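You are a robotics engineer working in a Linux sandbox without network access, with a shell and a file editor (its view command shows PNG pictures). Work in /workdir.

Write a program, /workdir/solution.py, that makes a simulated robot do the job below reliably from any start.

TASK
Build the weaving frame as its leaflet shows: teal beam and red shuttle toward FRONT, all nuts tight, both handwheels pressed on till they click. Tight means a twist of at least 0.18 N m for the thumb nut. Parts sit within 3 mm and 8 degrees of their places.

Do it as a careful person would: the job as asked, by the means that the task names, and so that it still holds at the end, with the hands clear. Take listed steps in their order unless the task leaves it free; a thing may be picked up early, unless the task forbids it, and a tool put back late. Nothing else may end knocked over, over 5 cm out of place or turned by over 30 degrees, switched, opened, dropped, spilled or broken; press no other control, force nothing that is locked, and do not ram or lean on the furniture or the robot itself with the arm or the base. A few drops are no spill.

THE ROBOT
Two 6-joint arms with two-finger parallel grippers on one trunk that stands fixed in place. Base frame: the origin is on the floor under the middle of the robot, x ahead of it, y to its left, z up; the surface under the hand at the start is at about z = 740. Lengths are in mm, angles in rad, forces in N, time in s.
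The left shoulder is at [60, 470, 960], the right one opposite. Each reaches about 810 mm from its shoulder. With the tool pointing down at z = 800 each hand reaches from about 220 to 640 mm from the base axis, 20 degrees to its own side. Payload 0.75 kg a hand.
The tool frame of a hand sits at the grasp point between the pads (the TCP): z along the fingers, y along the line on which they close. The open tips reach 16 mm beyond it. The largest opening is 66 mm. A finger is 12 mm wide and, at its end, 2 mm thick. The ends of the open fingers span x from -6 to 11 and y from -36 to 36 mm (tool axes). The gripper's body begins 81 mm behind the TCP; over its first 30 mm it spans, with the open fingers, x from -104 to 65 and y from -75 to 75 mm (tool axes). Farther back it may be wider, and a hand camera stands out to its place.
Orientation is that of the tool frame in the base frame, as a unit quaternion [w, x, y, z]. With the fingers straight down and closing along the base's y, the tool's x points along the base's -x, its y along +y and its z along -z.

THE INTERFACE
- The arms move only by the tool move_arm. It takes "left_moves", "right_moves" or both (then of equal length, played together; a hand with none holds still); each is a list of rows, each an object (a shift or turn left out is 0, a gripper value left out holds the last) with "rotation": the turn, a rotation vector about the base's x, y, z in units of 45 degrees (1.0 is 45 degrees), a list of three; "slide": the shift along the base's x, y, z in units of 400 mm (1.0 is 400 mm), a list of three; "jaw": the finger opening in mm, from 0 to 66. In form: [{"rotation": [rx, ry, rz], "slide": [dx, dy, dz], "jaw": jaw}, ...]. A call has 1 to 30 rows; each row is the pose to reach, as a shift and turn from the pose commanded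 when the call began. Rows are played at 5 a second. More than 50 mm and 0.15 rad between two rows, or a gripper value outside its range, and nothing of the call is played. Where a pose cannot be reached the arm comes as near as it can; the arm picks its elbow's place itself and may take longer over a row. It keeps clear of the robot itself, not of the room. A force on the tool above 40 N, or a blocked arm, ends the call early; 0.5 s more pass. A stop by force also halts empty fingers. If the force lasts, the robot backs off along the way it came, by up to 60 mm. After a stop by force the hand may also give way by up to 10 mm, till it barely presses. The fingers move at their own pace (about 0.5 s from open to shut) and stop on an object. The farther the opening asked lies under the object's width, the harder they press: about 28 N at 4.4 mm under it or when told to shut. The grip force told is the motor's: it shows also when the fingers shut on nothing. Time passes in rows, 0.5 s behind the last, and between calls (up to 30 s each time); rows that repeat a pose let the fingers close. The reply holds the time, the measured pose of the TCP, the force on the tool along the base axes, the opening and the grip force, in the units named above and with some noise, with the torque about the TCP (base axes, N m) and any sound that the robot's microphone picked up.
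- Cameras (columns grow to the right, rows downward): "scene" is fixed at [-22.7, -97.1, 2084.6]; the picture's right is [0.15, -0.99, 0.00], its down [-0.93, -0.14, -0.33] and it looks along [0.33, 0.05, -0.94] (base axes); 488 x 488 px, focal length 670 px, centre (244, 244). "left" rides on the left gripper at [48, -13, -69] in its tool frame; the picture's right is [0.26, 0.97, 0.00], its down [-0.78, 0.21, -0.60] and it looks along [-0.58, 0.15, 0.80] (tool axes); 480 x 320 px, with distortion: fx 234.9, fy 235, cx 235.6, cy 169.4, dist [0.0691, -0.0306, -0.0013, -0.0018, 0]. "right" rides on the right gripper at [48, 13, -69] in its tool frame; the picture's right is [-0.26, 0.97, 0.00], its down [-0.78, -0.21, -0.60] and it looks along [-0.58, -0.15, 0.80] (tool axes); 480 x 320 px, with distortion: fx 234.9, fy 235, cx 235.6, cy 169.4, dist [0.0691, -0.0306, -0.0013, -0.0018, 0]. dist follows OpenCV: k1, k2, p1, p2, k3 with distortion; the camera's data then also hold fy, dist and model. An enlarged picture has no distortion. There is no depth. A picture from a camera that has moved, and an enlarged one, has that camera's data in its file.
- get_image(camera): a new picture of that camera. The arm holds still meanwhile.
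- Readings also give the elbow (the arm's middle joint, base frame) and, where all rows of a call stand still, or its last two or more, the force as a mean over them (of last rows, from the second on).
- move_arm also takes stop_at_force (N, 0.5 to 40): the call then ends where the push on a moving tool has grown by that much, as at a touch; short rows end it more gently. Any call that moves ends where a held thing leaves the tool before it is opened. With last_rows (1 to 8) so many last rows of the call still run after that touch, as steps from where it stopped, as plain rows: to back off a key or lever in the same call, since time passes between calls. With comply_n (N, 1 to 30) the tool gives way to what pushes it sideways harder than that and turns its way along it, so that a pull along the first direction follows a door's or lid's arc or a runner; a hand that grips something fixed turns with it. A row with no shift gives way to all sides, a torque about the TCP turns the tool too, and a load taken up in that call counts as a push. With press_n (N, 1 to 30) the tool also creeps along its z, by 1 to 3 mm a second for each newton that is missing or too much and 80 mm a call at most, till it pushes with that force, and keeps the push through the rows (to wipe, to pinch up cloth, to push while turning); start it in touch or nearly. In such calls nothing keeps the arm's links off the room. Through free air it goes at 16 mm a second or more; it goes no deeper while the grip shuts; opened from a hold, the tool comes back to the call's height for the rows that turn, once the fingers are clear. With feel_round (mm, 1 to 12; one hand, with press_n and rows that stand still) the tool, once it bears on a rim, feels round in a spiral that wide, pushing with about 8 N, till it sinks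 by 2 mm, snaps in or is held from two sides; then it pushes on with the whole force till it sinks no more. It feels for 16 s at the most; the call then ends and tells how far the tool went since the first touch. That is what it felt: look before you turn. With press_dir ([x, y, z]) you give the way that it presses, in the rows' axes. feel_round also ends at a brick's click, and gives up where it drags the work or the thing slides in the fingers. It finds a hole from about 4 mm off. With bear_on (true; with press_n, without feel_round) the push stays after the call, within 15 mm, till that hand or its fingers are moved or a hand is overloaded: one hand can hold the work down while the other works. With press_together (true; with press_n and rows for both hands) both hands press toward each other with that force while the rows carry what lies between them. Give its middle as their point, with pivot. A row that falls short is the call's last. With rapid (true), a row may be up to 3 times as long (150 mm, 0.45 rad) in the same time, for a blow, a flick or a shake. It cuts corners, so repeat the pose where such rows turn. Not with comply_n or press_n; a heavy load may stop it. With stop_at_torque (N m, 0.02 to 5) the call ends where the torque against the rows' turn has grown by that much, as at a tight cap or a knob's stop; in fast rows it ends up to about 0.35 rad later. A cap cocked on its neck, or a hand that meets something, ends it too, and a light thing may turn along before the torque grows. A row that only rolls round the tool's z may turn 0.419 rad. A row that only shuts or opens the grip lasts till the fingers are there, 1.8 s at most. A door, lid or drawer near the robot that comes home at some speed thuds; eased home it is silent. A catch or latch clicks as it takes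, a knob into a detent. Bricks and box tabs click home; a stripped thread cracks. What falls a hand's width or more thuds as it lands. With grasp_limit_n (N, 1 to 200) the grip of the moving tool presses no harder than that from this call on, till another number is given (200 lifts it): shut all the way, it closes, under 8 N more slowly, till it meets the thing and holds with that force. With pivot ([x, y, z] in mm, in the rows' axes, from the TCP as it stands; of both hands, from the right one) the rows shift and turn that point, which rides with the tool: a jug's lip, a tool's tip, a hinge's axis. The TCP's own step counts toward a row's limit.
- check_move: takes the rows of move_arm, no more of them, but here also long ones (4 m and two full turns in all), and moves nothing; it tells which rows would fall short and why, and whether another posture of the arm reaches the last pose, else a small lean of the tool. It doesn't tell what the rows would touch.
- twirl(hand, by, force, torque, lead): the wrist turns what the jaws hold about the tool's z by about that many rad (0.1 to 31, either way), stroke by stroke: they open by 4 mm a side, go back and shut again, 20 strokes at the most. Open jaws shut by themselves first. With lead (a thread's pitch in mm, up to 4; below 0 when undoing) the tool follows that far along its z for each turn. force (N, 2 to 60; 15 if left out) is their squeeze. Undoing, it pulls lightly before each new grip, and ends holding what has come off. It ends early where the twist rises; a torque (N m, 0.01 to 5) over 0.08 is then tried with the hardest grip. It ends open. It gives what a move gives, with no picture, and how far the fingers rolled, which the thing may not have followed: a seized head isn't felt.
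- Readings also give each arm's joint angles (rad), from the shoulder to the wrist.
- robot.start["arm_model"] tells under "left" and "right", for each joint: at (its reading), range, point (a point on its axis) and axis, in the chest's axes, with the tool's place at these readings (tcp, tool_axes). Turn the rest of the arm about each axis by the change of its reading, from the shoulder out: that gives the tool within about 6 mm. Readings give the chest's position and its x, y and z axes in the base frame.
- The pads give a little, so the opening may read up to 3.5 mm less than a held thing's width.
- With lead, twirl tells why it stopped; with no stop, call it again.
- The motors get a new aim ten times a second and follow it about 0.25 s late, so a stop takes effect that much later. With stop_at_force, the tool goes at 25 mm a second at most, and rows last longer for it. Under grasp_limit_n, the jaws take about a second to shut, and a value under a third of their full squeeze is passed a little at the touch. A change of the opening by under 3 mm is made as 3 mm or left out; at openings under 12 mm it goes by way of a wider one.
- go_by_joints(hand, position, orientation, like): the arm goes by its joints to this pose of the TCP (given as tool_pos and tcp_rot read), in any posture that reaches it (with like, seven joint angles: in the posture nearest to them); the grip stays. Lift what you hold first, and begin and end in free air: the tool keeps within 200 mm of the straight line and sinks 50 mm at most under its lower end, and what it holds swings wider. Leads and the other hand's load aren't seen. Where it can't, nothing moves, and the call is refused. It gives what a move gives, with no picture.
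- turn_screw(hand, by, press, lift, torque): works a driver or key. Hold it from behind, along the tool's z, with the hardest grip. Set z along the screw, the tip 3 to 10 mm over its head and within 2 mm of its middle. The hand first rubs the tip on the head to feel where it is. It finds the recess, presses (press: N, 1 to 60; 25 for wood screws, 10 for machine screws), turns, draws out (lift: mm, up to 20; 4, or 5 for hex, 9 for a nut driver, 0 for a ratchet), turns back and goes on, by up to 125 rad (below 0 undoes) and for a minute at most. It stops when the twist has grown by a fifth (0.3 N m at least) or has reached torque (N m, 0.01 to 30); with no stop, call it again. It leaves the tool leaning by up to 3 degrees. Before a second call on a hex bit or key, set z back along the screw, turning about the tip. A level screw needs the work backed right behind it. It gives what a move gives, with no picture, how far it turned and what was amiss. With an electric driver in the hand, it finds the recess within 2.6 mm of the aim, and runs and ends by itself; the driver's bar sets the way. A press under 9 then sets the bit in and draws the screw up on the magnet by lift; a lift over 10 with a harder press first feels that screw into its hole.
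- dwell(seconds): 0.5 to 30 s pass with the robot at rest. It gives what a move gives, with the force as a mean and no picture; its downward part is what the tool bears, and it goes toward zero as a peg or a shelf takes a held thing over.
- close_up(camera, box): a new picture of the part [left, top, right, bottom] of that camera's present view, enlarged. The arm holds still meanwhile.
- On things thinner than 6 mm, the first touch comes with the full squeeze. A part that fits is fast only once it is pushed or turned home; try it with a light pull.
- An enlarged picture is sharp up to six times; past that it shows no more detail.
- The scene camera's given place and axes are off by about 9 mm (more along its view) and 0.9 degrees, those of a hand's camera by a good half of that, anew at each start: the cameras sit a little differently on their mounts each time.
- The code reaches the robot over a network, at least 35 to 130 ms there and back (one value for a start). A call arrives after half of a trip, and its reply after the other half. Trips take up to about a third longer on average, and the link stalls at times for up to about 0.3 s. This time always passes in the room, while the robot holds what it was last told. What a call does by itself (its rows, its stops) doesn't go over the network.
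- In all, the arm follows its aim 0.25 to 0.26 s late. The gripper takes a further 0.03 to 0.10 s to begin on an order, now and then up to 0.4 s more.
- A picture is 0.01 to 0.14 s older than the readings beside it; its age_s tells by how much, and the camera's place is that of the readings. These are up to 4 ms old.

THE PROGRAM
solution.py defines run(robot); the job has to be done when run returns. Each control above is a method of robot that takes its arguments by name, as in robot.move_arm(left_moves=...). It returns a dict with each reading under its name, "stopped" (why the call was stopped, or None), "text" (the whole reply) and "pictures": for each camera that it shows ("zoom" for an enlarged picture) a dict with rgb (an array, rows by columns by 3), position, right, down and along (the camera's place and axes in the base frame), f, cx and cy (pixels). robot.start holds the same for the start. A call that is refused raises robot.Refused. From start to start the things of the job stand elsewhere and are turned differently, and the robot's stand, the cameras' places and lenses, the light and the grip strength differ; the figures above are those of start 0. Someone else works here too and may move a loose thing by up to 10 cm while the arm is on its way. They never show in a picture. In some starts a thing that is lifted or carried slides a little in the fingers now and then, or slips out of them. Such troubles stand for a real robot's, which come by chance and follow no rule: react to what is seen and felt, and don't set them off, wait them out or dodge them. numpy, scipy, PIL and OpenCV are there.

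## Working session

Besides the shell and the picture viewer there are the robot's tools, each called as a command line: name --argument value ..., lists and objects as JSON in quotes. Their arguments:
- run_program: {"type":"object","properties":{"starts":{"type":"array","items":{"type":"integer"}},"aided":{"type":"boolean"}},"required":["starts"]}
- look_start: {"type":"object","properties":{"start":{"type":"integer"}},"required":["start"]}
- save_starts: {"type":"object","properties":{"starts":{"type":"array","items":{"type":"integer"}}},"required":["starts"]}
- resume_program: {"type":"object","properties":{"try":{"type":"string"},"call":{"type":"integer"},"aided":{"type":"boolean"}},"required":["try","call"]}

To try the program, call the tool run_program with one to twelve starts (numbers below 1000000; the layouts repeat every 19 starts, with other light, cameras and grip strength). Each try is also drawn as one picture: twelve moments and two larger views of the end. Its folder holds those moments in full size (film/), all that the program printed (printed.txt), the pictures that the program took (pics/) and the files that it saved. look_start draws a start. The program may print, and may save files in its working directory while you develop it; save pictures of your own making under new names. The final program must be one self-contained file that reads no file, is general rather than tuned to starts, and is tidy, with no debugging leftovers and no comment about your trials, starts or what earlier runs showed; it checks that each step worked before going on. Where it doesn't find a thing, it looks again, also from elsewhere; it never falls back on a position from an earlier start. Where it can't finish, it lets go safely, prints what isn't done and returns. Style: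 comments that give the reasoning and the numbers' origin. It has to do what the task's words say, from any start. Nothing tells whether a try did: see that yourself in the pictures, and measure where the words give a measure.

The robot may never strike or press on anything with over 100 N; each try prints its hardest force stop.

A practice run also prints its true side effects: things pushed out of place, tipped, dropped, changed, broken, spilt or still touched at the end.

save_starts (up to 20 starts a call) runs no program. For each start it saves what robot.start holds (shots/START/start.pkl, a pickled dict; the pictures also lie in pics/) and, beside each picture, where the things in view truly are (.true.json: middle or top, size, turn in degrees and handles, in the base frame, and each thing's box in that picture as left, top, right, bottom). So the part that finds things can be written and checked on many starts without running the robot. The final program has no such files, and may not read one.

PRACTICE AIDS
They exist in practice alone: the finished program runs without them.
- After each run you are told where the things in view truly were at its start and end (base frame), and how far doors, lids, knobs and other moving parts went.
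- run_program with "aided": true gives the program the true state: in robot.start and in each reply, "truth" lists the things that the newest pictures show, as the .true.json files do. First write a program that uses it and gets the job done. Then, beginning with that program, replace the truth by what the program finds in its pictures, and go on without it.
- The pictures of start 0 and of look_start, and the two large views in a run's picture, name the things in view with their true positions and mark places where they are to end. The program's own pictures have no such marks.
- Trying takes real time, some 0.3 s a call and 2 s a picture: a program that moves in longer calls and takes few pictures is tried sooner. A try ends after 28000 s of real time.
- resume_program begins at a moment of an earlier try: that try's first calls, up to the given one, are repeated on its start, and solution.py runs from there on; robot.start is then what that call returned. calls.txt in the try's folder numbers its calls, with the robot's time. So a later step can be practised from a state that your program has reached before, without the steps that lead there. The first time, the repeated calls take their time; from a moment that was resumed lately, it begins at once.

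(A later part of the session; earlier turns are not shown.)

View /workdir/pics/a.png

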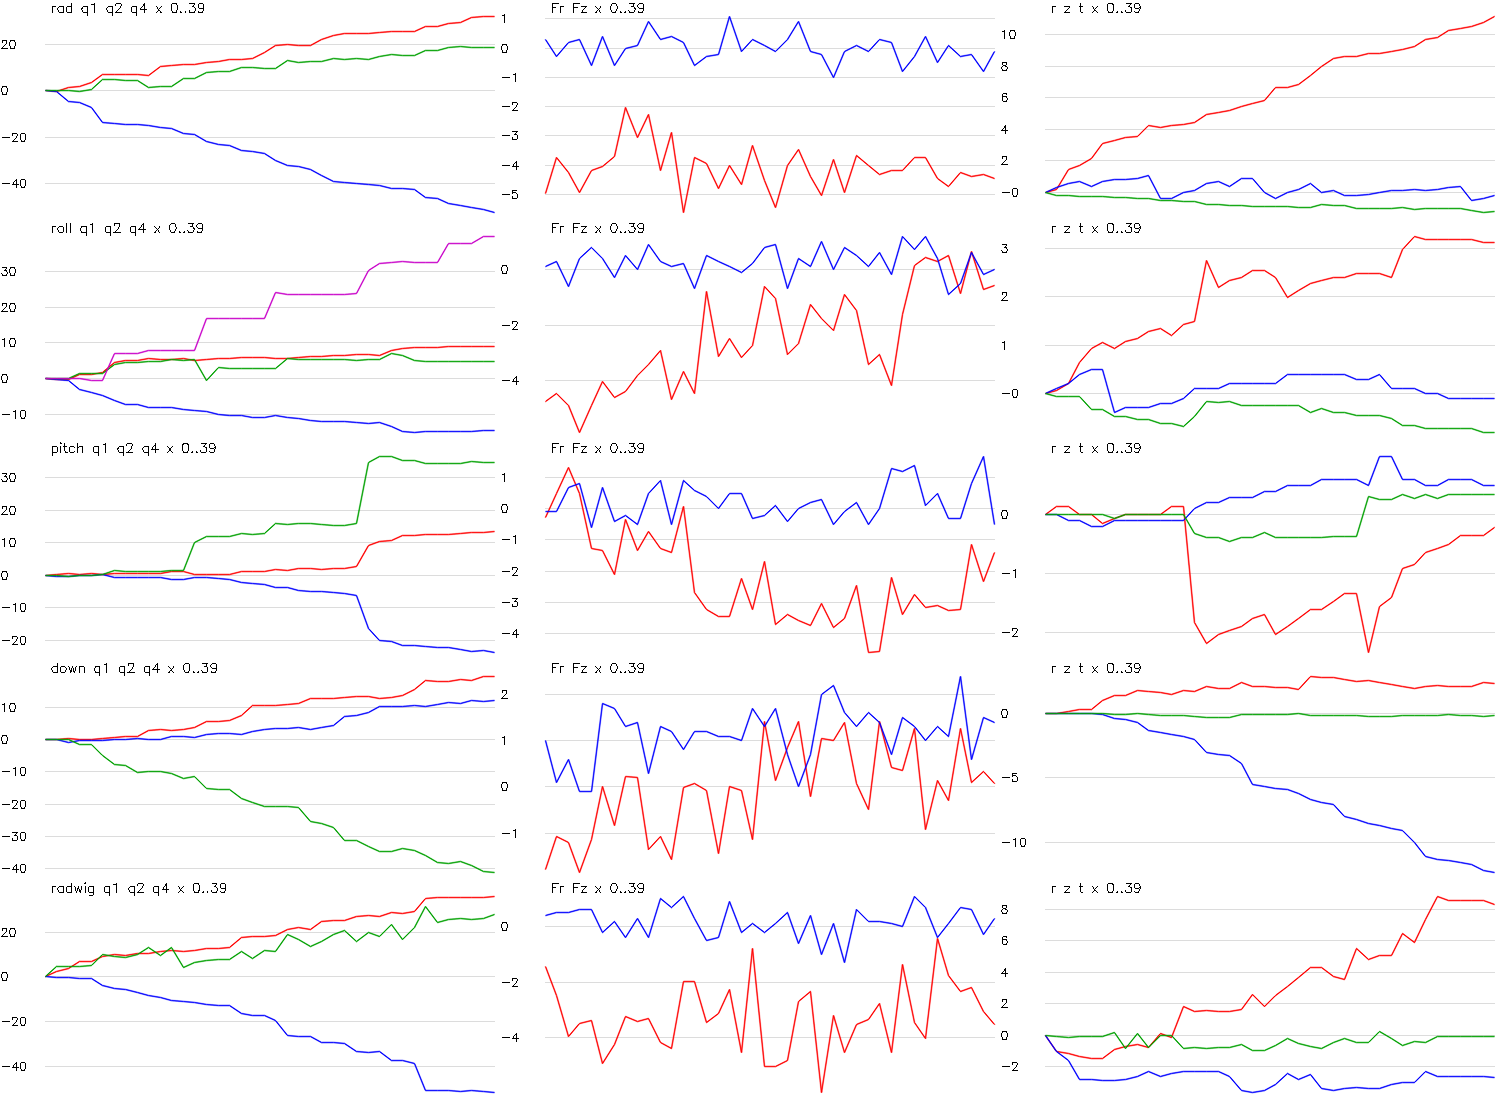

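```bash
cd /workdir && ls && ls src dev runs && wc -l src/*.py && cat mk.sh
```

```text
dev
mk.sh
mont.py
pics
runs
shots
solution.py
src
start0
dev:
ba.pkl
ba.py
basic.py
cal011.pkl
cam.py
core.py
devlog.py
e1.py
e10.py
e11.py
e12.py
e13.py
e14.py
e15.py
e2.py
e3.py
e4.py
e5.py
geo0.pkl
geo0_T.pkl
grid0.py
grip0.pkl
mounts0.pkl
plot.py
pshapes.py
replay.py
show.py
sv0.pkl
sv23.pkl
sv24.pkl
sv25.pkl
sv26.pkl
sv27.pkl
sv29.pkl
sv31.pkl
sv34.pkl
sv36.pkl
t1.py
t10.py
t11.py
t12.py
t13.py
t14.py
t15.py
t16.py
t17.py
t18.py
t19.py
t2.py
t20.py
t21.py
t22.py
t23.py
t24.py
t25.py
t26.py
t3.py
t4.py
t5.py
t6.py
t7.py
t8.py
t9.py
v.py
v5.py

runs:
002_start0
003_start0
004_start0
005_start0
006_start0
007_start0
008_start0
009_start0
010_start0
010_start14
011_start23
011_start24
011_start25
011_start26
011_start27
011_start28
011_start29
011_start31
011_start34
011_start36
012_start8
013_start8
014_start8
015_start8
016_start8

src:
a_geometry.py
b_solids.py
b_things.py
c_kinematics.py
d_edges.py
e_locate.py
f_room.py
g_search.py
h_arm.py
i_bench.py
   79 src/a_geometry.py
   95 src/b_solids.py
   98 src/b_things.py
  124 src/c_kinematics.py
  288 src/d_edges.py
  228 src/e_locate.py
  104 src/f_room.py
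  180 src/g_search.py
  164 src/h_arm.py
  193 src/i_bench.py
 1553 total
#!/bin/bash
# development build: sources + log helper + an experiment
cd /workdir; cat src/*.py dev/devlog.py $@ > solution.py
```

```bash
cd /workdir && cat src/a_*.py src/b_*.py
```

```text
import itertools

import cv2
import numpy as np
from scipy.spatial.transform import Rotation

# ======================================================================================
# Poses. Lengths are in mm; angles are in rad unless a name or comment says degrees.
# ======================================================================================

DEG = np.pi / 180
EX, EY, EZ = np.eye(3)


def turn(vector):
    """Rotation matrix of a rotation vector."""
    return cv2.Rodrigues(np.array(vector, float))[0]


def turn_of(matrix):
    """Rotation vector of a rotation matrix or a pose, or of each in a row of them."""
    return Rotation.from_matrix(matrix[..., :3, :3]).as_rotvec()


def pose(position=(0, 0, 0), rotation=None):
    T = np.eye(4)
    T[:3, 3] = position
    if rotation is not None:
        T[:3, :3] = rotation
    return T


def shift(x=0.0, y=0.0, z=0.0):
    return pose((x, y, z))


def spin(axis, angle):
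    return pose(rotation=turn(np.asarray(axis) * angle))


def flat(x, y, z, yaw):
    return shift(x, y, z) @ spin(EZ, yaw)


def inverse(T):
    return pose(-T[:3, :3].T @ T[:3, 3], T[:3, :3].T)


def carry(T, points):
    return np.asarray(points, float) @ T[:3, :3].T + T[:3, 3]


def yaw_of(T):
    return np.arctan2(T[1, 0] - T[0, 1], T[0, 0] + T[1, 1])


def wrap(angle):
    return (angle + np.pi) % (2 * np.pi) - np.pi


def unit(v):
    return v / np.maximum(np.linalg.norm(v, axis=-1, keepdims=True), 1e-12)


def nudge(T, step):
    """T shifted by step[:3] and turned about its own origin by step[3:] (outer axes)."""
    return pose(T[:3, 3] + step[:3], turn(step[3:]) @ T[:3, :3])


def gap(T_from, T_to):
    """The step that nudges one pose onto the other."""
    turned = T_to[..., :3, :3] @ T_from[..., :3, :3].swapaxes(-1, -2)
    return np.concatenate([T_to[..., :3, 3] - T_from[..., :3, 3], turn_of(turned)], -1)


def size_of(step):
    """A step's length in mm and its turn in degrees."""
    return np.linalg.norm(step[:3]), np.linalg.norm(step[3:]) / DEG


# ======================================================================================
# Shapes. Every thing is a set of convex solids, which serve to predict the edges in a
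# picture, to tell what hides what, and to keep the hands clear.
# ======================================================================================

# Colours of upward faces, read from pictures whose colour cast was taken out on the mat.
COLOURS = {
    "mat": (92, 117, 148), "wood": (212, 180, 130), "board": (204, 161, 111),
    "walnut": (152, 112, 84), "brass": (175, 139, 62), "teal": (73, 158, 161),
    "cream": (235, 235, 218), "red": (147, 55, 57), "black": (66, 65, 63),
    "hole": (44, 34, 27), "steel": (200, 200, 200), "label": (98, 158, 158),
    "mirror": (125, 110, 90), "table": (204, 176, 130), "finger": (50, 48, 45),
}
MATERIALS = list(COLOURS)
PALETTE = np.array(list(COLOURS.values()), float)


class Solid:
    """A convex solid lofted through rings that have the same number of corners."""

    def __init__(self, rings, material):
        rings = np.array(rings, float)
        count, n = rings.shape[:2]
        self.material = MATERIALS.index(material)
        self.corners = rings.reshape(-1, 3)
        faces = [list(range(n)), [(count - 1) * n + i for i in range(n)]]
        for r, i in itertools.product(range(count - 1), range(n)):
            j = (i + 1) % n
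            faces.append([r * n + i, r * n + j, (r + 1) * n + j, (r + 1) * n + i])
        middle = self.corners.mean(0)
        normals, shared = [], {}
        for k, face in enumerate(faces):
            p = self.corners[face] - self.corners[face].mean(0)
            normal = unit(np.cross(p, np.roll(p, -1, 0)).sum(0))
            normals.append(normal * np.sign(normal @ (self.corners[face].mean(0) - middle)))
            for a, b in zip(face, face[1:] + face[:1]):
                shared.setdefault((min(a, b), max(a, b)), []).append(k)
        self.normals = np.array(normals)
        self.offsets = (self.corners @ self.normals.T).max(0)
        self.ends = self.corners[np.array(list(shared))]
        self.sides = self.normals[np.array(list(shared.values()))]


def box(x, y, z, material):
    """A box between the limits given for each axis."""
    ring = [(x[0], y[0]), (x[1], y[0]), (x[1], y[1]), (x[0], y[1])]
    return Solid([[(a, b, c) for a, b in ring] for c in z], material)


def lathe(axis, profile, material, at=(0, 0, 0), n=24):
    """A round solid along a local axis; the profile lists (place on the axis, radius)."""
    angles = (np.arange(n) + 0.5) * 2 * np.pi / n
    # The corners stand out as far as the facets fall short of the circle.
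    circle = np.stack([np.cos(angles), np.sin(angles)], 1) * 2 / (1 + np.cos(np.pi / n))
    rings = [np.roll(np.c_[np.full(n, s), circle * r], axis, 1) + at for s, r in profile]
    return Solid(rings, material)


def both(half):
    return (-half, half)


class Shape:
    def __init__(self, solids):
        self.solids = solids
        self.ends = np.concatenate([s.ends for s in solids])
        self.sides = np.concatenate([s.sides for s in solids])
        self.owner = np.concatenate([np.full(len(s.ends), k) for k, s in enumerate(solids)])
        # Facets that meet at under 35 degrees stand for a round surface: no crease shows.
        self.round = (self.sides[:, 0] * self.sides[:, 1]).sum(1) > np.cos(35 * DEG)
        self.corners = np.concatenate([s.corners for s in solids])
        self.low, self.high = self.corners.min(0), self.corners.max(0)
        self.middle = (self.low + self.high) / 2
        self.radius = np.linalg.norm(self.corners - self.middle, axis=1).max()
        self.centres = np.array([s.corners.mean(0) for s in solids])
        self.radii = np.array([np.linalg.norm(s.corners - c, axis=1).max()
                               for s, c in zip(solids, self.centres)])


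class Thing:
    """A shape with a pose: in the room, or in the tool frame of the arm that holds it."""

    def __init__(self, name, shape, T=None, holder=None):
        self.name, self.shape, self.T, self.holder = name, shape, T, holder
        self.seat = None  # its place in the frame, once it is there

    @property
    def world(self):
        return self.T if self.holder is None else self.holder.tool @ self.T

    @property
    def middle(self):
        return carry(self.world, self.shape.middle)


# The kit's sizes were measured in close pictures. The mat's frame has its origin in the
# middle of the mat's top, with x away from the robot; the base's x points away from FRONT.
TABLE_Z, MAT_HALF, GRID_HALF = -9.0, np.array([169.0, 359.2]), np.array([160, 350])
BOARD, SIDE_HEIGHT, CAP_HEIGHT, NUT_HEIGHT, STUD_TOP = 16.0, 45.0, 12.0, 17.0, 82.0
STUD_X, STUD_Y = 95.0, 70.0
BEAM_X, STICK_X = 66.0, 30.0
SLOTS = [(0.0, 4.5, 16.0), (STICK_X, 3.5, 33.0), (BEAM_X, 6.5, 25.0)]  # x, half width, floor


def base_shape():
    def ring(inset, z):
        return [(a * (115 - inset), b * (86 - inset), z)
                for a, b in ((-1, -1), (1, -1), (1, 1), (-1, 1))]

    solids = [Solid([ring(0, 0), ring(0, BOARD - 1.2), ring(0.3, BOARD - 0.5), ring(1, BOARD)],
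                    "board"), box((-108.8, -95), both(25), (BOARD, BOARD + 0.1), "label")]
    for x, y in itertools.product(both(STUD_X), both(STUD_Y)):
        solids += [lathe(2, [(BOARD, 2.9), (69, 2.9)], "mirror", (x, y, 0), 12),
                   lathe(2, [(69, 3), (STUD_TOP - 1, 3), (STUD_TOP, 2.1)], "steel", (x, y, 0), 12)]
    return Shape(solids)


def side_shape():
    limits = sorted([(x * s + w * t, floor if t < 0 else SIDE_HEIGHT)
                     for x, w, floor in SLOTS for s in {1, 1 - 2 * (x > 0)} for t in (-1, 1)])
    limits = [(-110, SIDE_HEIGHT)] + limits + [(110, 0)]
    solids = [box(both(110), both(10), (0, SLOTS[0][2]), "wood")]
    solids += [box((a, b), both(10), (SLOTS[0][2], top), "wood")
               for (a, top), (b, _) in zip(limits, limits[1:]) if top > SLOTS[0][2]]
    return Shape(solids + [bore(x, SIDE_HEIGHT) for x in both(STUD_X)])


def bore(x, height):
    """A hole shows as a dark disc on both faces."""
    return lathe(2, [(-0.03, 3.6), (height + 0.03, 3.6)], "hole", (x, 0, 0), 12)


def beam_shape(colour):
    return Shape([lathe(1, [(-50, 14.6), (50, 14.6)], colour),
                  lathe(1, [(-59, 14), (59, 14)], "wood"),
                  lathe(1, [(-93.5, 6), (81, 6)], "wood")])


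def slat_shape(half, height, drop, material, *more):
    """The heddle and the sticks rest on their ends; the middle hangs between the sides."""
    return Shape([box(both(half), both(80), (0, height), material),
                  box(both(half), both(59), (-drop, 0), material), *more])


def cradle_solids(x, y):
    return [box((x + a, x + b), (y + c, y + d), (0, 12), "wood") for a, b, c, d in (
        (-26, 26, 9, 15), (-26, 26, -15, -9), (20.6, 26, -9, 9), (-26, -20.6, -9, 9))]


def mat_shape():
    """The mat with the holders that are fixed on it."""
    solids = [box(both(MAT_HALF[0]), both(MAT_HALF[1]), (TABLE_Z, 0), "mat"),
              box((-65, 155), (277, 283), (0, 8), "wood"),
              box((-65, 155), (324, 338), (0, 8), "wood")]
    solids += cradle_solids(-134, -150) + cradle_solids(-134, -220)
    solids += [box((-92, 167), (y - 7, y + 7), (0, 24), "wood") for y in (-177, -315)]
    return Shape(solids)


SHAPES = {
    "base": base_shape(),
    "side": side_shape(),
    "teal beam": beam_shape("teal"),
    "cream beam": beam_shape("cream"),
    "cap": Shape([box((-13, 43), both(10), (0, CAP_HEIGHT), "walnut"),
                  box((23.5, 34.5), both(9), (-6, 0), "walnut"), bore(0, CAP_HEIGHT)]),
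    "nut": Shape([lathe(2, [(0, 12.8), (16, 12.8)], "mirror"),
                  lathe(2, [(0.1, 12), (NUT_HEIGHT, 12)], "brass"),
                  lathe(2, [(-0.03, 3.2), (1, 3.2)], "hole", n=12)]),
    "wheel": Shape([lathe(1, [(-8, 18.5), (-6.5, 19.9), (6.5, 19.9), (8, 18.5)], "black", n=32),
                    lathe(1, [(0, 6.5), (8.03, 6.5)], "hole"),
                    lathe(1, [(-8.1, 8), (0, 8)], "brass")]),
    "heddle": slat_shape(4, 77, 7, "wood", box(both(4.02), both(58), (8, 65), "mirror")),
    "shed stick": slat_shape(3, 23.5, 8, "walnut"),
    "shuttle": slat_shape(3, 23.5, 8, "wood", box(both(5.2), both(52.5), (-1, 18), "red")),
    "mat": mat_shape(),
    "table": Shape([box((-205, 420), (-420, 560), (-40, TABLE_Z), "table")]),
}

# The fingers, measured in the hands' own pictures: x along the tip, y outward from the
# gripping face, z along the tool. Their faces toe in by 0.1 rad, so they hold by the tips.
FINGER_TIP = 16.0
FINGER = [[(-1.56, 0, FINGER_TIP), (8.41, 0, FINGER_TIP), (8.41, 1.88, FINGER_TIP),
           (-1.56, 1.88, FINGER_TIP)],
          [(-17.85, 4.55, -30), (17.57, 4.55, -30), (17.57, 22.3, -30), (-17.85, 22.3, -30)]]
KNUCKLE = [FINGER[1], [(-25, 6, -45), (29.5, 6, -45), (29.5, 29, -45), (-25, 29, -45)],
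           [(-25, 6, -56), (29.5, 6, -56), (29.5, 29, -56), (-25, 29, -56)]]


def fingers_shape(opening):
    return Shape([Solid((np.array(rings) + (0, opening / 2, 0)) * (1, side, 1), "finger")
                  for rings in (FINGER, KNUCKLE) for side in (-1, 1)])
```

```bash
cd /workdir && cat src/c_*.py src/d_*.py
```

```text
# ======================================================================================
# The arms' geometry, from robot.start["arm_model"] and the cameras' data.
# ======================================================================================

SHOULDER = np.array([60.0, 470.0, 960.0])  # the left one; the right is its mirror image
UPPER_ARM, FOREARM, HAND = np.array([60.0, 0.0, 300.0]), 300.0, 199.8
LOWEST = np.array([-3.054, -1.815, 0.035, -3.054, -1.83, -3.054])
HIGHEST = np.array([3.054, 1.2217, 3.107, 3.054, 2.2, 3.054])
CAMERA_AT = np.array([47.8, -13.0, -69.3])  # left camera in its tool frame
CAMERA_AXES = np.array([[0.2563, 0.9666, 0], [-0.7753, 0.2055, -0.5972], [-0.5772, 0.153, 0.8021]])


def hinge(axis, angles):
    """Turns about the y (1) or z (2) axis, one matrix for each angle."""
    a, b = (axis + 1) % 3, (axis + 2) % 3
    T = np.tile(np.eye(4), np.shape(angles) + (1, 1))
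    T[..., a, a] = T[..., b, b] = np.cos(angles)
    T[..., b, a], T[..., a, b] = np.sin(angles), -np.sin(angles)
    return T


def links(side, q):
    """Shoulder, elbow, wrist and tool poses in the robot's frame; side is 1 for left."""
    shoulder = pose(SHOULDER * (1, side, 1)) @ hinge(2, -side * q[..., 0]) @ hinge(1, q[..., 1])
    elbow = shoulder @ pose(UPPER_ARM) @ hinge(1, q[..., 2])
    wrist = elbow @ shift(z=FOREARM) @ hinge(2, -side * q[..., 3]) @ hinge(1, q[..., 4])
    return shoulder, elbow, wrist, wrist @ hinge(2, -side * q[..., 5]) @ shift(z=HAND)


def joints_for(side, T):
    """Joint angles, elbow up, for tool poses in the robot's frame. A pose that is too far
    away gives a straight arm."""
    w = T[..., :3, 3] - T[..., :3, 2] * HAND - SHOULDER * (1, side, 1)
    heading, out = np.arctan2(w[..., 1], w[..., 0]), np.hypot(w[..., 0], w[..., 1])
    upper, crank = np.linalg.norm(UPPER_ARM), np.arctan2(UPPER_ARM[0], UPPER_ARM[2])
    cosine = ((w ** 2).sum(-1) - upper ** 2 - FOREARM ** 2) / (2 * upper * FOREARM)
    bend = np.arccos(np.clip(cosine, -1, 1))
    lift = (np.arctan2(out, w[..., 2]) - crank
            - np.arctan2(FOREARM * np.sin(bend), upper + FOREARM * np.cos(bend)))
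    M = hinge(1, -lift - bend - crank) @ hinge(2, -heading) @ T
    return np.stack([-side * heading, lift, bend + crank,
                     -side * np.arctan2(M[..., 1, 2], M[..., 0, 2]),
                     np.arccos(np.clip(M[..., 2, 2], -1, 1)),
                     -side * np.arctan2(M[..., 2, 1], -M[..., 2, 0])], -1)


def nominal_mount(side):
    axes = CAMERA_AXES * (1, side, 1) * np.array([[side], [1], [1]])
    return pose(CAMERA_AT * (1, side, 1), Rotation.from_matrix(axes.T).as_matrix())


class Calibration:
    """Where an arm's tool truly is, in the mat's frame, for given joint readings.

    Unknown are a zero error for each joint, the sag of three joints under the arm's
    weight, the robot's place by the mat and the camera's seat on the gripper. They are
    fitted anew to all camera poses that have been measured on the mat's grid."""

    SPREAD = np.r_[[0.04] * 6, [0.01] * 3, 30, 30, 4, 0.004, 0.004, 0.04, [0.4] * 3, [0.004] * 3]

    def __init__(self, side, stand, mount):
        self.side, self.first_stand, self.first_mount = side, stand, mount
        self.values = np.zeros(len(self.SPREAD))
        self.doubt = np.diag(self.SPREAD ** 2)
        self.readings, self.poses, self.weights = [], [], []

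    def stand(self, values=None):
        values = self.values if values is None else values
        return nudge(self.first_stand, values[9:15])

    def mount(self, values=None):
        values = self.values if values is None else values
        return nudge(self.first_mount, values[15:])

    def error(self, q, values=None):
        values = self.values if values is None else values
        upper = np.sin(q[..., 1] + 0.2)
        fore = np.sin(q[..., 1] + q[..., 2])
        hand = np.sin(q[..., 1] + q[..., 2] + q[..., 4])
        error = np.zeros(q.shape) + values[:6]
        error[..., 1] += values[6] * (upper + fore / 2 - 1.2)
        error[..., 2] += values[7] * (fore + hand / 4 - 1.0)
        error[..., 4] += values[8] * hand
        return error

    def tool(self, q, values=None):
        return self.stand(values) @ links(self.side, q + self.error(q, values))[3]

    def camera(self, q, values=None):
        return self.tool(q, values) @ self.mount(values)

    def joints(self, T):
        """The readings at which the tool truly has these poses."""
        true = joints_for(self.side, inverse(self.stand()) @ T)
        return true - self.error(true - self.error(true))

    def slopes(self, q):
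        camera = self.camera(q)
        return np.stack([gap(camera, self.camera(q, self.values + step)) / 1e-5
                         for step in np.eye(len(self.values)) * 1e-5], -1)

    def camera_doubt(self, q):
        slopes = self.slopes(q)
        return slopes @ self.doubt @ slopes.T + MODEL_DOUBT

    def learn(self, q, camera, doubt):
        self.readings.append(q)
        self.poses.append(camera)
        self.weights.append(np.linalg.inv(doubt + MODEL_DOUBT))
        q, poses, weights = (np.array(v) for v in (self.readings, self.poses, self.weights))
        for round_ in range(3):
            miss, slopes = gap(self.camera(q), poses), self.slopes(q)
            # After the first round, poses that disagree with the rest lose their say.
            odd = np.einsum("ni,nij,nj->n", miss, weights, miss) * (round_ > 0)
            weighted = (weights / (1 + odd / 40)[:, None, None]) @ slopes
            information = np.einsum("nia,nib->ab", weighted, slopes) + np.diag(self.SPREAD ** -2)
            push = np.einsum("nia,ni->a", weighted, miss) - self.values / self.SPREAD ** 2
            self.doubt = np.linalg.inv(information)
            self.values = self.values + self.doubt @ push


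# What the fitted model leaves over: 0.3 mm and 0.1 degrees.
MODEL_DOUBT = np.diag([0.3 ** 2] * 3 + [0.0015 ** 2] * 3)

# ======================================================================================
# Measuring in pictures: the edges that the shapes predict are looked for across
# themselves, and poses are shifted until both agree. Poses are in the mat's frame.
# ======================================================================================

UNKNOWN = -1
LOG_FLOOR = 12.0  # keeps the grain of dark pixels out of their logarithm


def chroma(rgb):
    """Two colour coordinates that shading leaves nearly unchanged."""
    v = np.log(rgb + LOG_FLOOR)
    return v @ np.array([[1, -1.5], [0, 3], [-1, -1.5]], v.dtype)


CHROMAS = chroma(PALETTE)
# How far a material's chroma may stray; the last entry is for an unknown background.
TONE_SPREAD = np.array([{"hole": 0.5, "mirror": 0.5, "brass": 0.25, "red": 0.35, "teal": 0.3,
                         "label": 0.25}.get(m, 0.16) for m in MATERIALS] + [9.0])
BRIGHTNESS = np.log(PALETTE.mean(1) + LOG_FLOOR)
TELLTALES = [MATERIALS.index("hole"), MATERIALS.index("label")]


def bluish(rgb):
    """The mat is the only blue thing about."""
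    v = cv2.GaussianBlur(rgb, (0, 0), 0.8) + 4
    return (v[..., 2] > 1.12 * v[..., 0]) & (v[..., 2] > 1.04 * v[..., 1]) & (v[..., 2] > 30)


class View:
    """An undistorted picture, the camera's pose, and what rode with the robot then."""

    def __init__(self, picture, T, tint=None):
        raw = picture["rgb"].astype(np.float32)
        self.f, self.T = picture["f"], T
        self.centre = np.array([picture["cx"], picture["cy"]]) - 0.5
        self.size = np.array(raw.shape[1::-1])
        self.blue = bluish(raw)
        self.tint = np.ones(3) if tint is None else tint
        if self.blue.mean() > 0.04:
            gain = PALETTE[0] / np.median(raw[self.blue], 0)
            self.tint = gain / gain.mean()
        self.rgb = raw * self.tint.astype(np.float32)
        self.riders = []  # the hands and their loads at that moment, as (thing, pose)

    def project(self, points):
        c = (points - self.T[:3, 3]) @ self.T[:3, :3]
        return c[..., :2] / np.maximum(c[..., 2:], 1.0) * self.f + self.centre

    def depth(self, points):
        return (points - self.T[:3, 3]) @ self.T[:3, 2]

    def rays(self, pixels):
        """Rays whose length counts depth along the camera's axis."""
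        return np.c_[(pixels - self.centre) / self.f, np.ones(len(pixels))] @ self.T[:3, :3].T

    def holds(self, pixels, margin):
        return ((pixels >= margin) & (pixels <= self.size - 1 - margin)).all(-1)

    def colours(self, pixels, image=None):
        grid = pixels.reshape(len(pixels), -1, 2).astype(np.float32)
        image = self.rgb if image is None else image
        values = cv2.remap(image, grid, None, cv2.INTER_LINEAR, None, cv2.BORDER_REPLICATE)
        return values.reshape(pixels.shape[:-1] + image.shape[2:])

    def stage(self, things):
        """All that this picture may show, as (thing, pose) pairs."""
        taken = [thing for thing, _ in self.riders]
        return self.riders + [(t, t.T) for t in things if t.holder is None and t not in taken]


def cast(stage, origin, rays):
    """What each ray meets first: depth, place in the stage, material and surface normal."""
    depth = np.full(len(rays), 1e5)
    which, material = np.full((2, len(rays)), UNKNOWN)
    normal = np.zeros((len(rays), 3))
    ways = unit(rays)

    def meets(towards, radius, subset):
        far = np.linalg.norm(towards)
        return far <= radius or ways[subset] @ towards > np.sqrt(far ** 2 - radius ** 2)

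    everyone = np.arange(len(rays))
    for k, (thing, T) in enumerate(stage):
        shape = thing.shape
        near = everyone[meets(carry(T, shape.middle) - origin, shape.radius, everyone)].ravel()
        if not len(near):
            continue
        start = (origin - T[:3, 3]) @ T[:3, :3]
        for solid, centre, radius in zip(shape.solids, carry(T, shape.centres), shape.radii):
            chosen = near[meets(centre - origin, radius, near)].ravel()
            if not len(chosen):
                continue
            slope = rays[chosen] @ (T[:3, :3] @ solid.normals.T)
            slope[slope == 0] = 1e-12
            cross = (solid.offsets - solid.normals @ start) / slope
            entries = np.where(slope < 0, cross, -1e9)
            entry = entries.max(1)
            leave = np.where(slope > 0, cross, 1e9).min(1)
            hit = (entry > 1) & (entry < leave) & (entry < depth[chosen])
            rows = chosen[hit]
            depth[rows], which[rows], material[rows] = entry[hit], k, solid.material
            normal[rows] = solid.normals[entries[hit].argmax(1)] @ T[:3, :3].T
    return depth, which, material, normal


def outline(view, shape, T, spacing):
    """Points on the creases and silhouettes that face the camera, with the direction
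    across each in the picture, and the edge that each lies on."""
    sight = (view.T[:3, 3] - T[:3, 3]) @ T[:3, :3] - shape.ends.mean(1)
    facing = (np.einsum("eki,ei->ek", shape.sides, sight) > 0).sum(1)
    edges = np.flatnonzero((facing == 1) | ((facing == 2) & ~shape.round))
    ends = carry(T, shape.ends[edges])
    ahead = view.depth(ends).min(1) > 5
    edges, ends = edges[ahead], ends[ahead]
    along = np.diff(view.project(ends), axis=1)[:, 0]
    # Marks are spread evenly over all edges in a row, so that short facets get their share.
    bounds = np.r_[0, np.cumsum(np.minimum(np.linalg.norm(along, axis=1), 600))]
    marks = np.arange(spacing / 2, bounds[-1], spacing)
    k = np.searchsorted(bounds, marks) - 1
    share = ((marks - bounds[k]) / (bounds[k + 1] - bounds[k]))[:, None]
    points = ends[k, 0] * (1 - share) + ends[k, 1] * share
    return points, unit(along[k])[:, ::-1] * (1, -1), edges[k]


class Marks:
    """Points on lines of known shape, each with the places across its line where the
    picture shows such a line (found, in px) and how much they look like it (likeness)."""

    STEP = 0.5  # px between the samples of a profile

    def _peaks(self, signal, span):
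        """Keeps the signal's maxima that lie within the span, to a fraction of a step."""
        places = (np.arange(signal.shape[1]) - signal.shape[1] // 2) * self.STEP
        before, after = np.roll(signal, 1, 1), np.roll(signal, -1, 1)
        peak = (signal >= before) & (signal > after) & (np.abs(places) < span[:, None])
        peak[:, [0, -1]] = False
        bend = np.minimum(before - 2 * signal + after, -1e-6)
        self.found = places + np.clip((before - after) / bend / 2, -0.5, 0.5) * self.STEP
        self.likeness = self.likeness * peak

    def pull(self):
        """Pixels that each point moves across its edge per mm of shift in the room."""
        view = self.view
        lean = ((view.project(self.points) - view.centre) * self.across).sum(1) / view.f
        return (np.c_[self.across, -lean] * self.scale[:, None]) @ view.T[:3, :3].T

    def jacobian(self, pivot):
        pull = self.pull()
        return np.c_[pull, np.cross(self.points - pivot, pull)]

    def nearest(self, predicted, blur):
        """For each point the best edge near its predicted offset: offset and weight."""
        weight = self.likeness / (1 + ((self.found - predicted[:, None]) / blur) ** 2) ** 2
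        best = weight.argmax(1)[:, None]
        return (np.take_along_axis(v, best, 1)[:, 0] for v in (self.found, weight))


class Edges(Marks):
    """The visible edge points of one thing in one view, and how well each place across
    them looks like the expected edge."""

    def __init__(self, view, stage, thing, reach, spacing=4.0):
        own = [t for t, _ in stage].index(thing)
        self.view, self.T = view, stage[own][1]
        points, across, edge = outline(view, thing.shape, self.T, spacing)
        pixels = view.project(points)
        inside = view.holds(pixels, 4)
        points, across, pixels, edge = (v[inside] for v in (points, across, pixels, edge))
        depth, n = view.depth(points), len(points)
        # One ray tells whether the edge is hidden, and one to either side what it divides.
        rays = view.rays(np.r_[pixels - 1.5 * across, pixels + 1.5 * across, pixels])
        met, which, material, normal = cast(stage, view.T[:3, 3], rays)
        spots, normal = (rays * met[:, None]).reshape(3, n, 3), normal.reshape(3, n, 3)[:2]
        hidden = met[2 * n:] < depth - 0.6
        met, which, material = (v.reshape(3, n)[:2] for v in (met, which, material))
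        crowded = ((which != own) & (met < depth - 3 - 8 * depth / view.f)).any(0)
        bent = (normal[0] * normal[1]).sum(1) < 0.7
        stepped = np.abs(((spots[1] - spots[0]) * normal).sum(2)).min(0) > 1.5
        keep = (~hidden & ~crowded & (which == own).any(0)
                & ((material[0] != material[1]) | bent | stepped))
        self.points, self.across, self.edge = points[keep], across[keep], edge[keep]
        self.material, self.up = material[:, keep], normal[:, keep, 2]
        self.count = len(self.points)
        if self.count:
            self.scale = view.f / depth[keep]  # px per mm
            self._profile(pixels[keep], reach)

    def _profile(self, pixels, reach):
        """reach: how far to look, in mm."""
        span = np.clip(reach * self.scale, 2.5, 24)
        half = int(span.max() / self.STEP) + 1
        line = np.arange(-half - 4, half + 5) * self.STEP
        middle = pixels[:, None] + self.across[:, None] * line[None, :, None]
        along = (self.across[:, ::-1] * (1, -1))[:, None]
        rgb = sum(self.view.colours(middle + along * s) for s in (-1, 0, 1)) / 3
        slope = np.linalg.norm(rgb[:, 6:-2] - rgb[:, 2:-6], axis=2)
        level = (rgb[:, 6:-2] + rgb[:, 2:-6]).mean(2) / 2
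        strength = slope / (level + 30)
        tone = chroma(rgb)
        change = np.linalg.norm(np.diff(CHROMAS[self.material], axis=0)[0], axis=1)
        misfit = 0
        for side, found in ((0, tone[:, :-8]), (1, tone[:, 8:])):
            material = self.material[side]
            off = np.linalg.norm(found - CHROMAS[material][:, None], axis=2)
            misfit = misfit + (off / (TONE_SPREAD[material] + 0.15 * change)[:, None]) ** 2
        # Light falls from above, so an upward face is brighter than an upright one.
        bright = BRIGHTNESS[self.material] + 0.5 * np.clip(self.up, 0, 1)
        rise = np.where((self.material == UNKNOWN).any(0), 0, bright[1] - bright[0])
        found_rise = np.log((rgb[:, 8:].mean(2) + LOG_FLOOR) / (rgb[:, :-8].mean(2) + LOG_FLOOR))
        wrong_way = np.maximum(-found_rise * np.sign(rise)[:, None], 0)
        misfit = misfit + (wrong_way * np.abs(rise)[:, None] / 0.06) ** 2
        self.likeness = strength ** 2 / (strength ** 2 + 0.15 ** 2) / (1 + misfit / 4) ** 2
        self._peaks(slope, span)
        # Edges between like surfaces often fail to show, and count less.
        self.expect = np.clip(change / 0.6 + np.abs(rise), 0.15, 1.0)
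        self.expect[(self.material == MATERIALS.index("mirror")).any(0)] *= 0.6


def settle(rows, prior_step, prior_doubt, reach, step=None):
    """The step that brings marks onto what the pictures show, and its covariance.
    rows: (marks, jacobian) pairs. Far edges are let go as the estimate firms up."""
    prior = np.linalg.inv(prior_doubt)
    step = np.zeros(len(prior)) if step is None else step
    for share in (0.5, 0.35, 0.25, 0.15, 0.1):
        information, push = prior.copy(), prior @ prior_step
        for marks, slopes in rows:
            blur = np.maximum(share * reach * marks.scale, 0.6)
            found, weight = marks.nearest(slopes @ step, blur[:, None])
            # Neighbouring points share their errors, so each counts as 0.7 px and 0.3 mm.
            weight = weight * marks.expect / (0.7 ** 2 + (0.3 * marks.scale) ** 2)
            information += (slopes.T * weight) @ slopes
            push += slopes.T @ (weight * found)
        step = np.linalg.solve(information, push)
    return step, np.linalg.inv(information)


def agreement(rows, step):
    """About the share of the expected edges that the pictures show; less where only few
    are expected. Holes and the label, which tell a part's ends apart, count extra."""
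    seen, expected = np.zeros(2), np.zeros(2)
    for marks, slopes in rows:
        _, weight = marks.nearest(slopes @ step, np.maximum(0.6 * marks.scale, 1.3)[:, None])
        counts = marks.expect * np.array([np.ones(marks.count),
                                          np.isin(marks.material, TELLTALES).any(0)])
        seen += counts @ np.minimum(weight / 0.4, 1)
        expected += counts.sum(1)
    return seen[0] / (expected[0] + 5) + 0.3 * (seen[1] - expected[1] / 2) / (expected[1] + 3)


def sweep(rows, steps, blur):
    """Tries all these steps and returns the one that lays most marks on likely edges."""
    score = np.zeros(len(steps))
    for marks, slopes in rows:
        some = np.arange(0, marks.count, 1 + marks.count // 150)
        width = max(blur * np.median(marks.scale) / marks.STEP, 1.5)
        spread = cv2.dilate(marks.likeness[some].astype(np.float32), np.ones((1, int(width) | 1)))
        spread = np.pad(cv2.GaussianBlur(spread, (4 * int(width) + 1, 1), width / 2), ((0, 0), (1, 1)))
        places = np.rint(slopes[some] @ steps.T / marks.STEP).astype(int) + spread.shape[1] // 2
        hits = np.take_along_axis(spread, np.clip(places, 0, spread.shape[1] - 1), 1)
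        score += marks.expect[some] @ hits * marks.count / len(some)
    return steps[score.argmax()]


def fit(group, views, things, spread, reaches, poses=None, search=None):
    """Shifts and turns a group of things, as one, onto their edges in the views.

    spread: the covariance of the first thing's pose beforehand. search: steps to try out
    first. Returns the new poses, their covariance and the agreement."""
    poses = [thing.world for thing in group] if poses is None else poses
    start = poses[0]
    others = [[(t, T) for t, T in view.stage(things) if t not in group] for view in views]
    for round_, reach in enumerate(reaches):
        rows = []
        for view, rest in zip(views, others):
            stage = rest + list(zip(group, poses))
            for thing in group:
                edges = Edges(view, stage, thing, reach, 3.0 if reach < 3 else 5.0)
                if edges.count:
                    rows.append((edges, edges.jacobian(poses[0][:3, 3])))
        step = None
        if search is not None and round_ == 0:
            step, reach = sweep(rows, search, 1.5), 3.0
        step, doubt = settle(rows, gap(poses[0], start), spread, reach, step)
        motion = nudge(poses[0], step) @ inverse(poses[0])
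        poses = [motion @ T for T in poses]
    return poses, doubt, agreement(rows, step)
```

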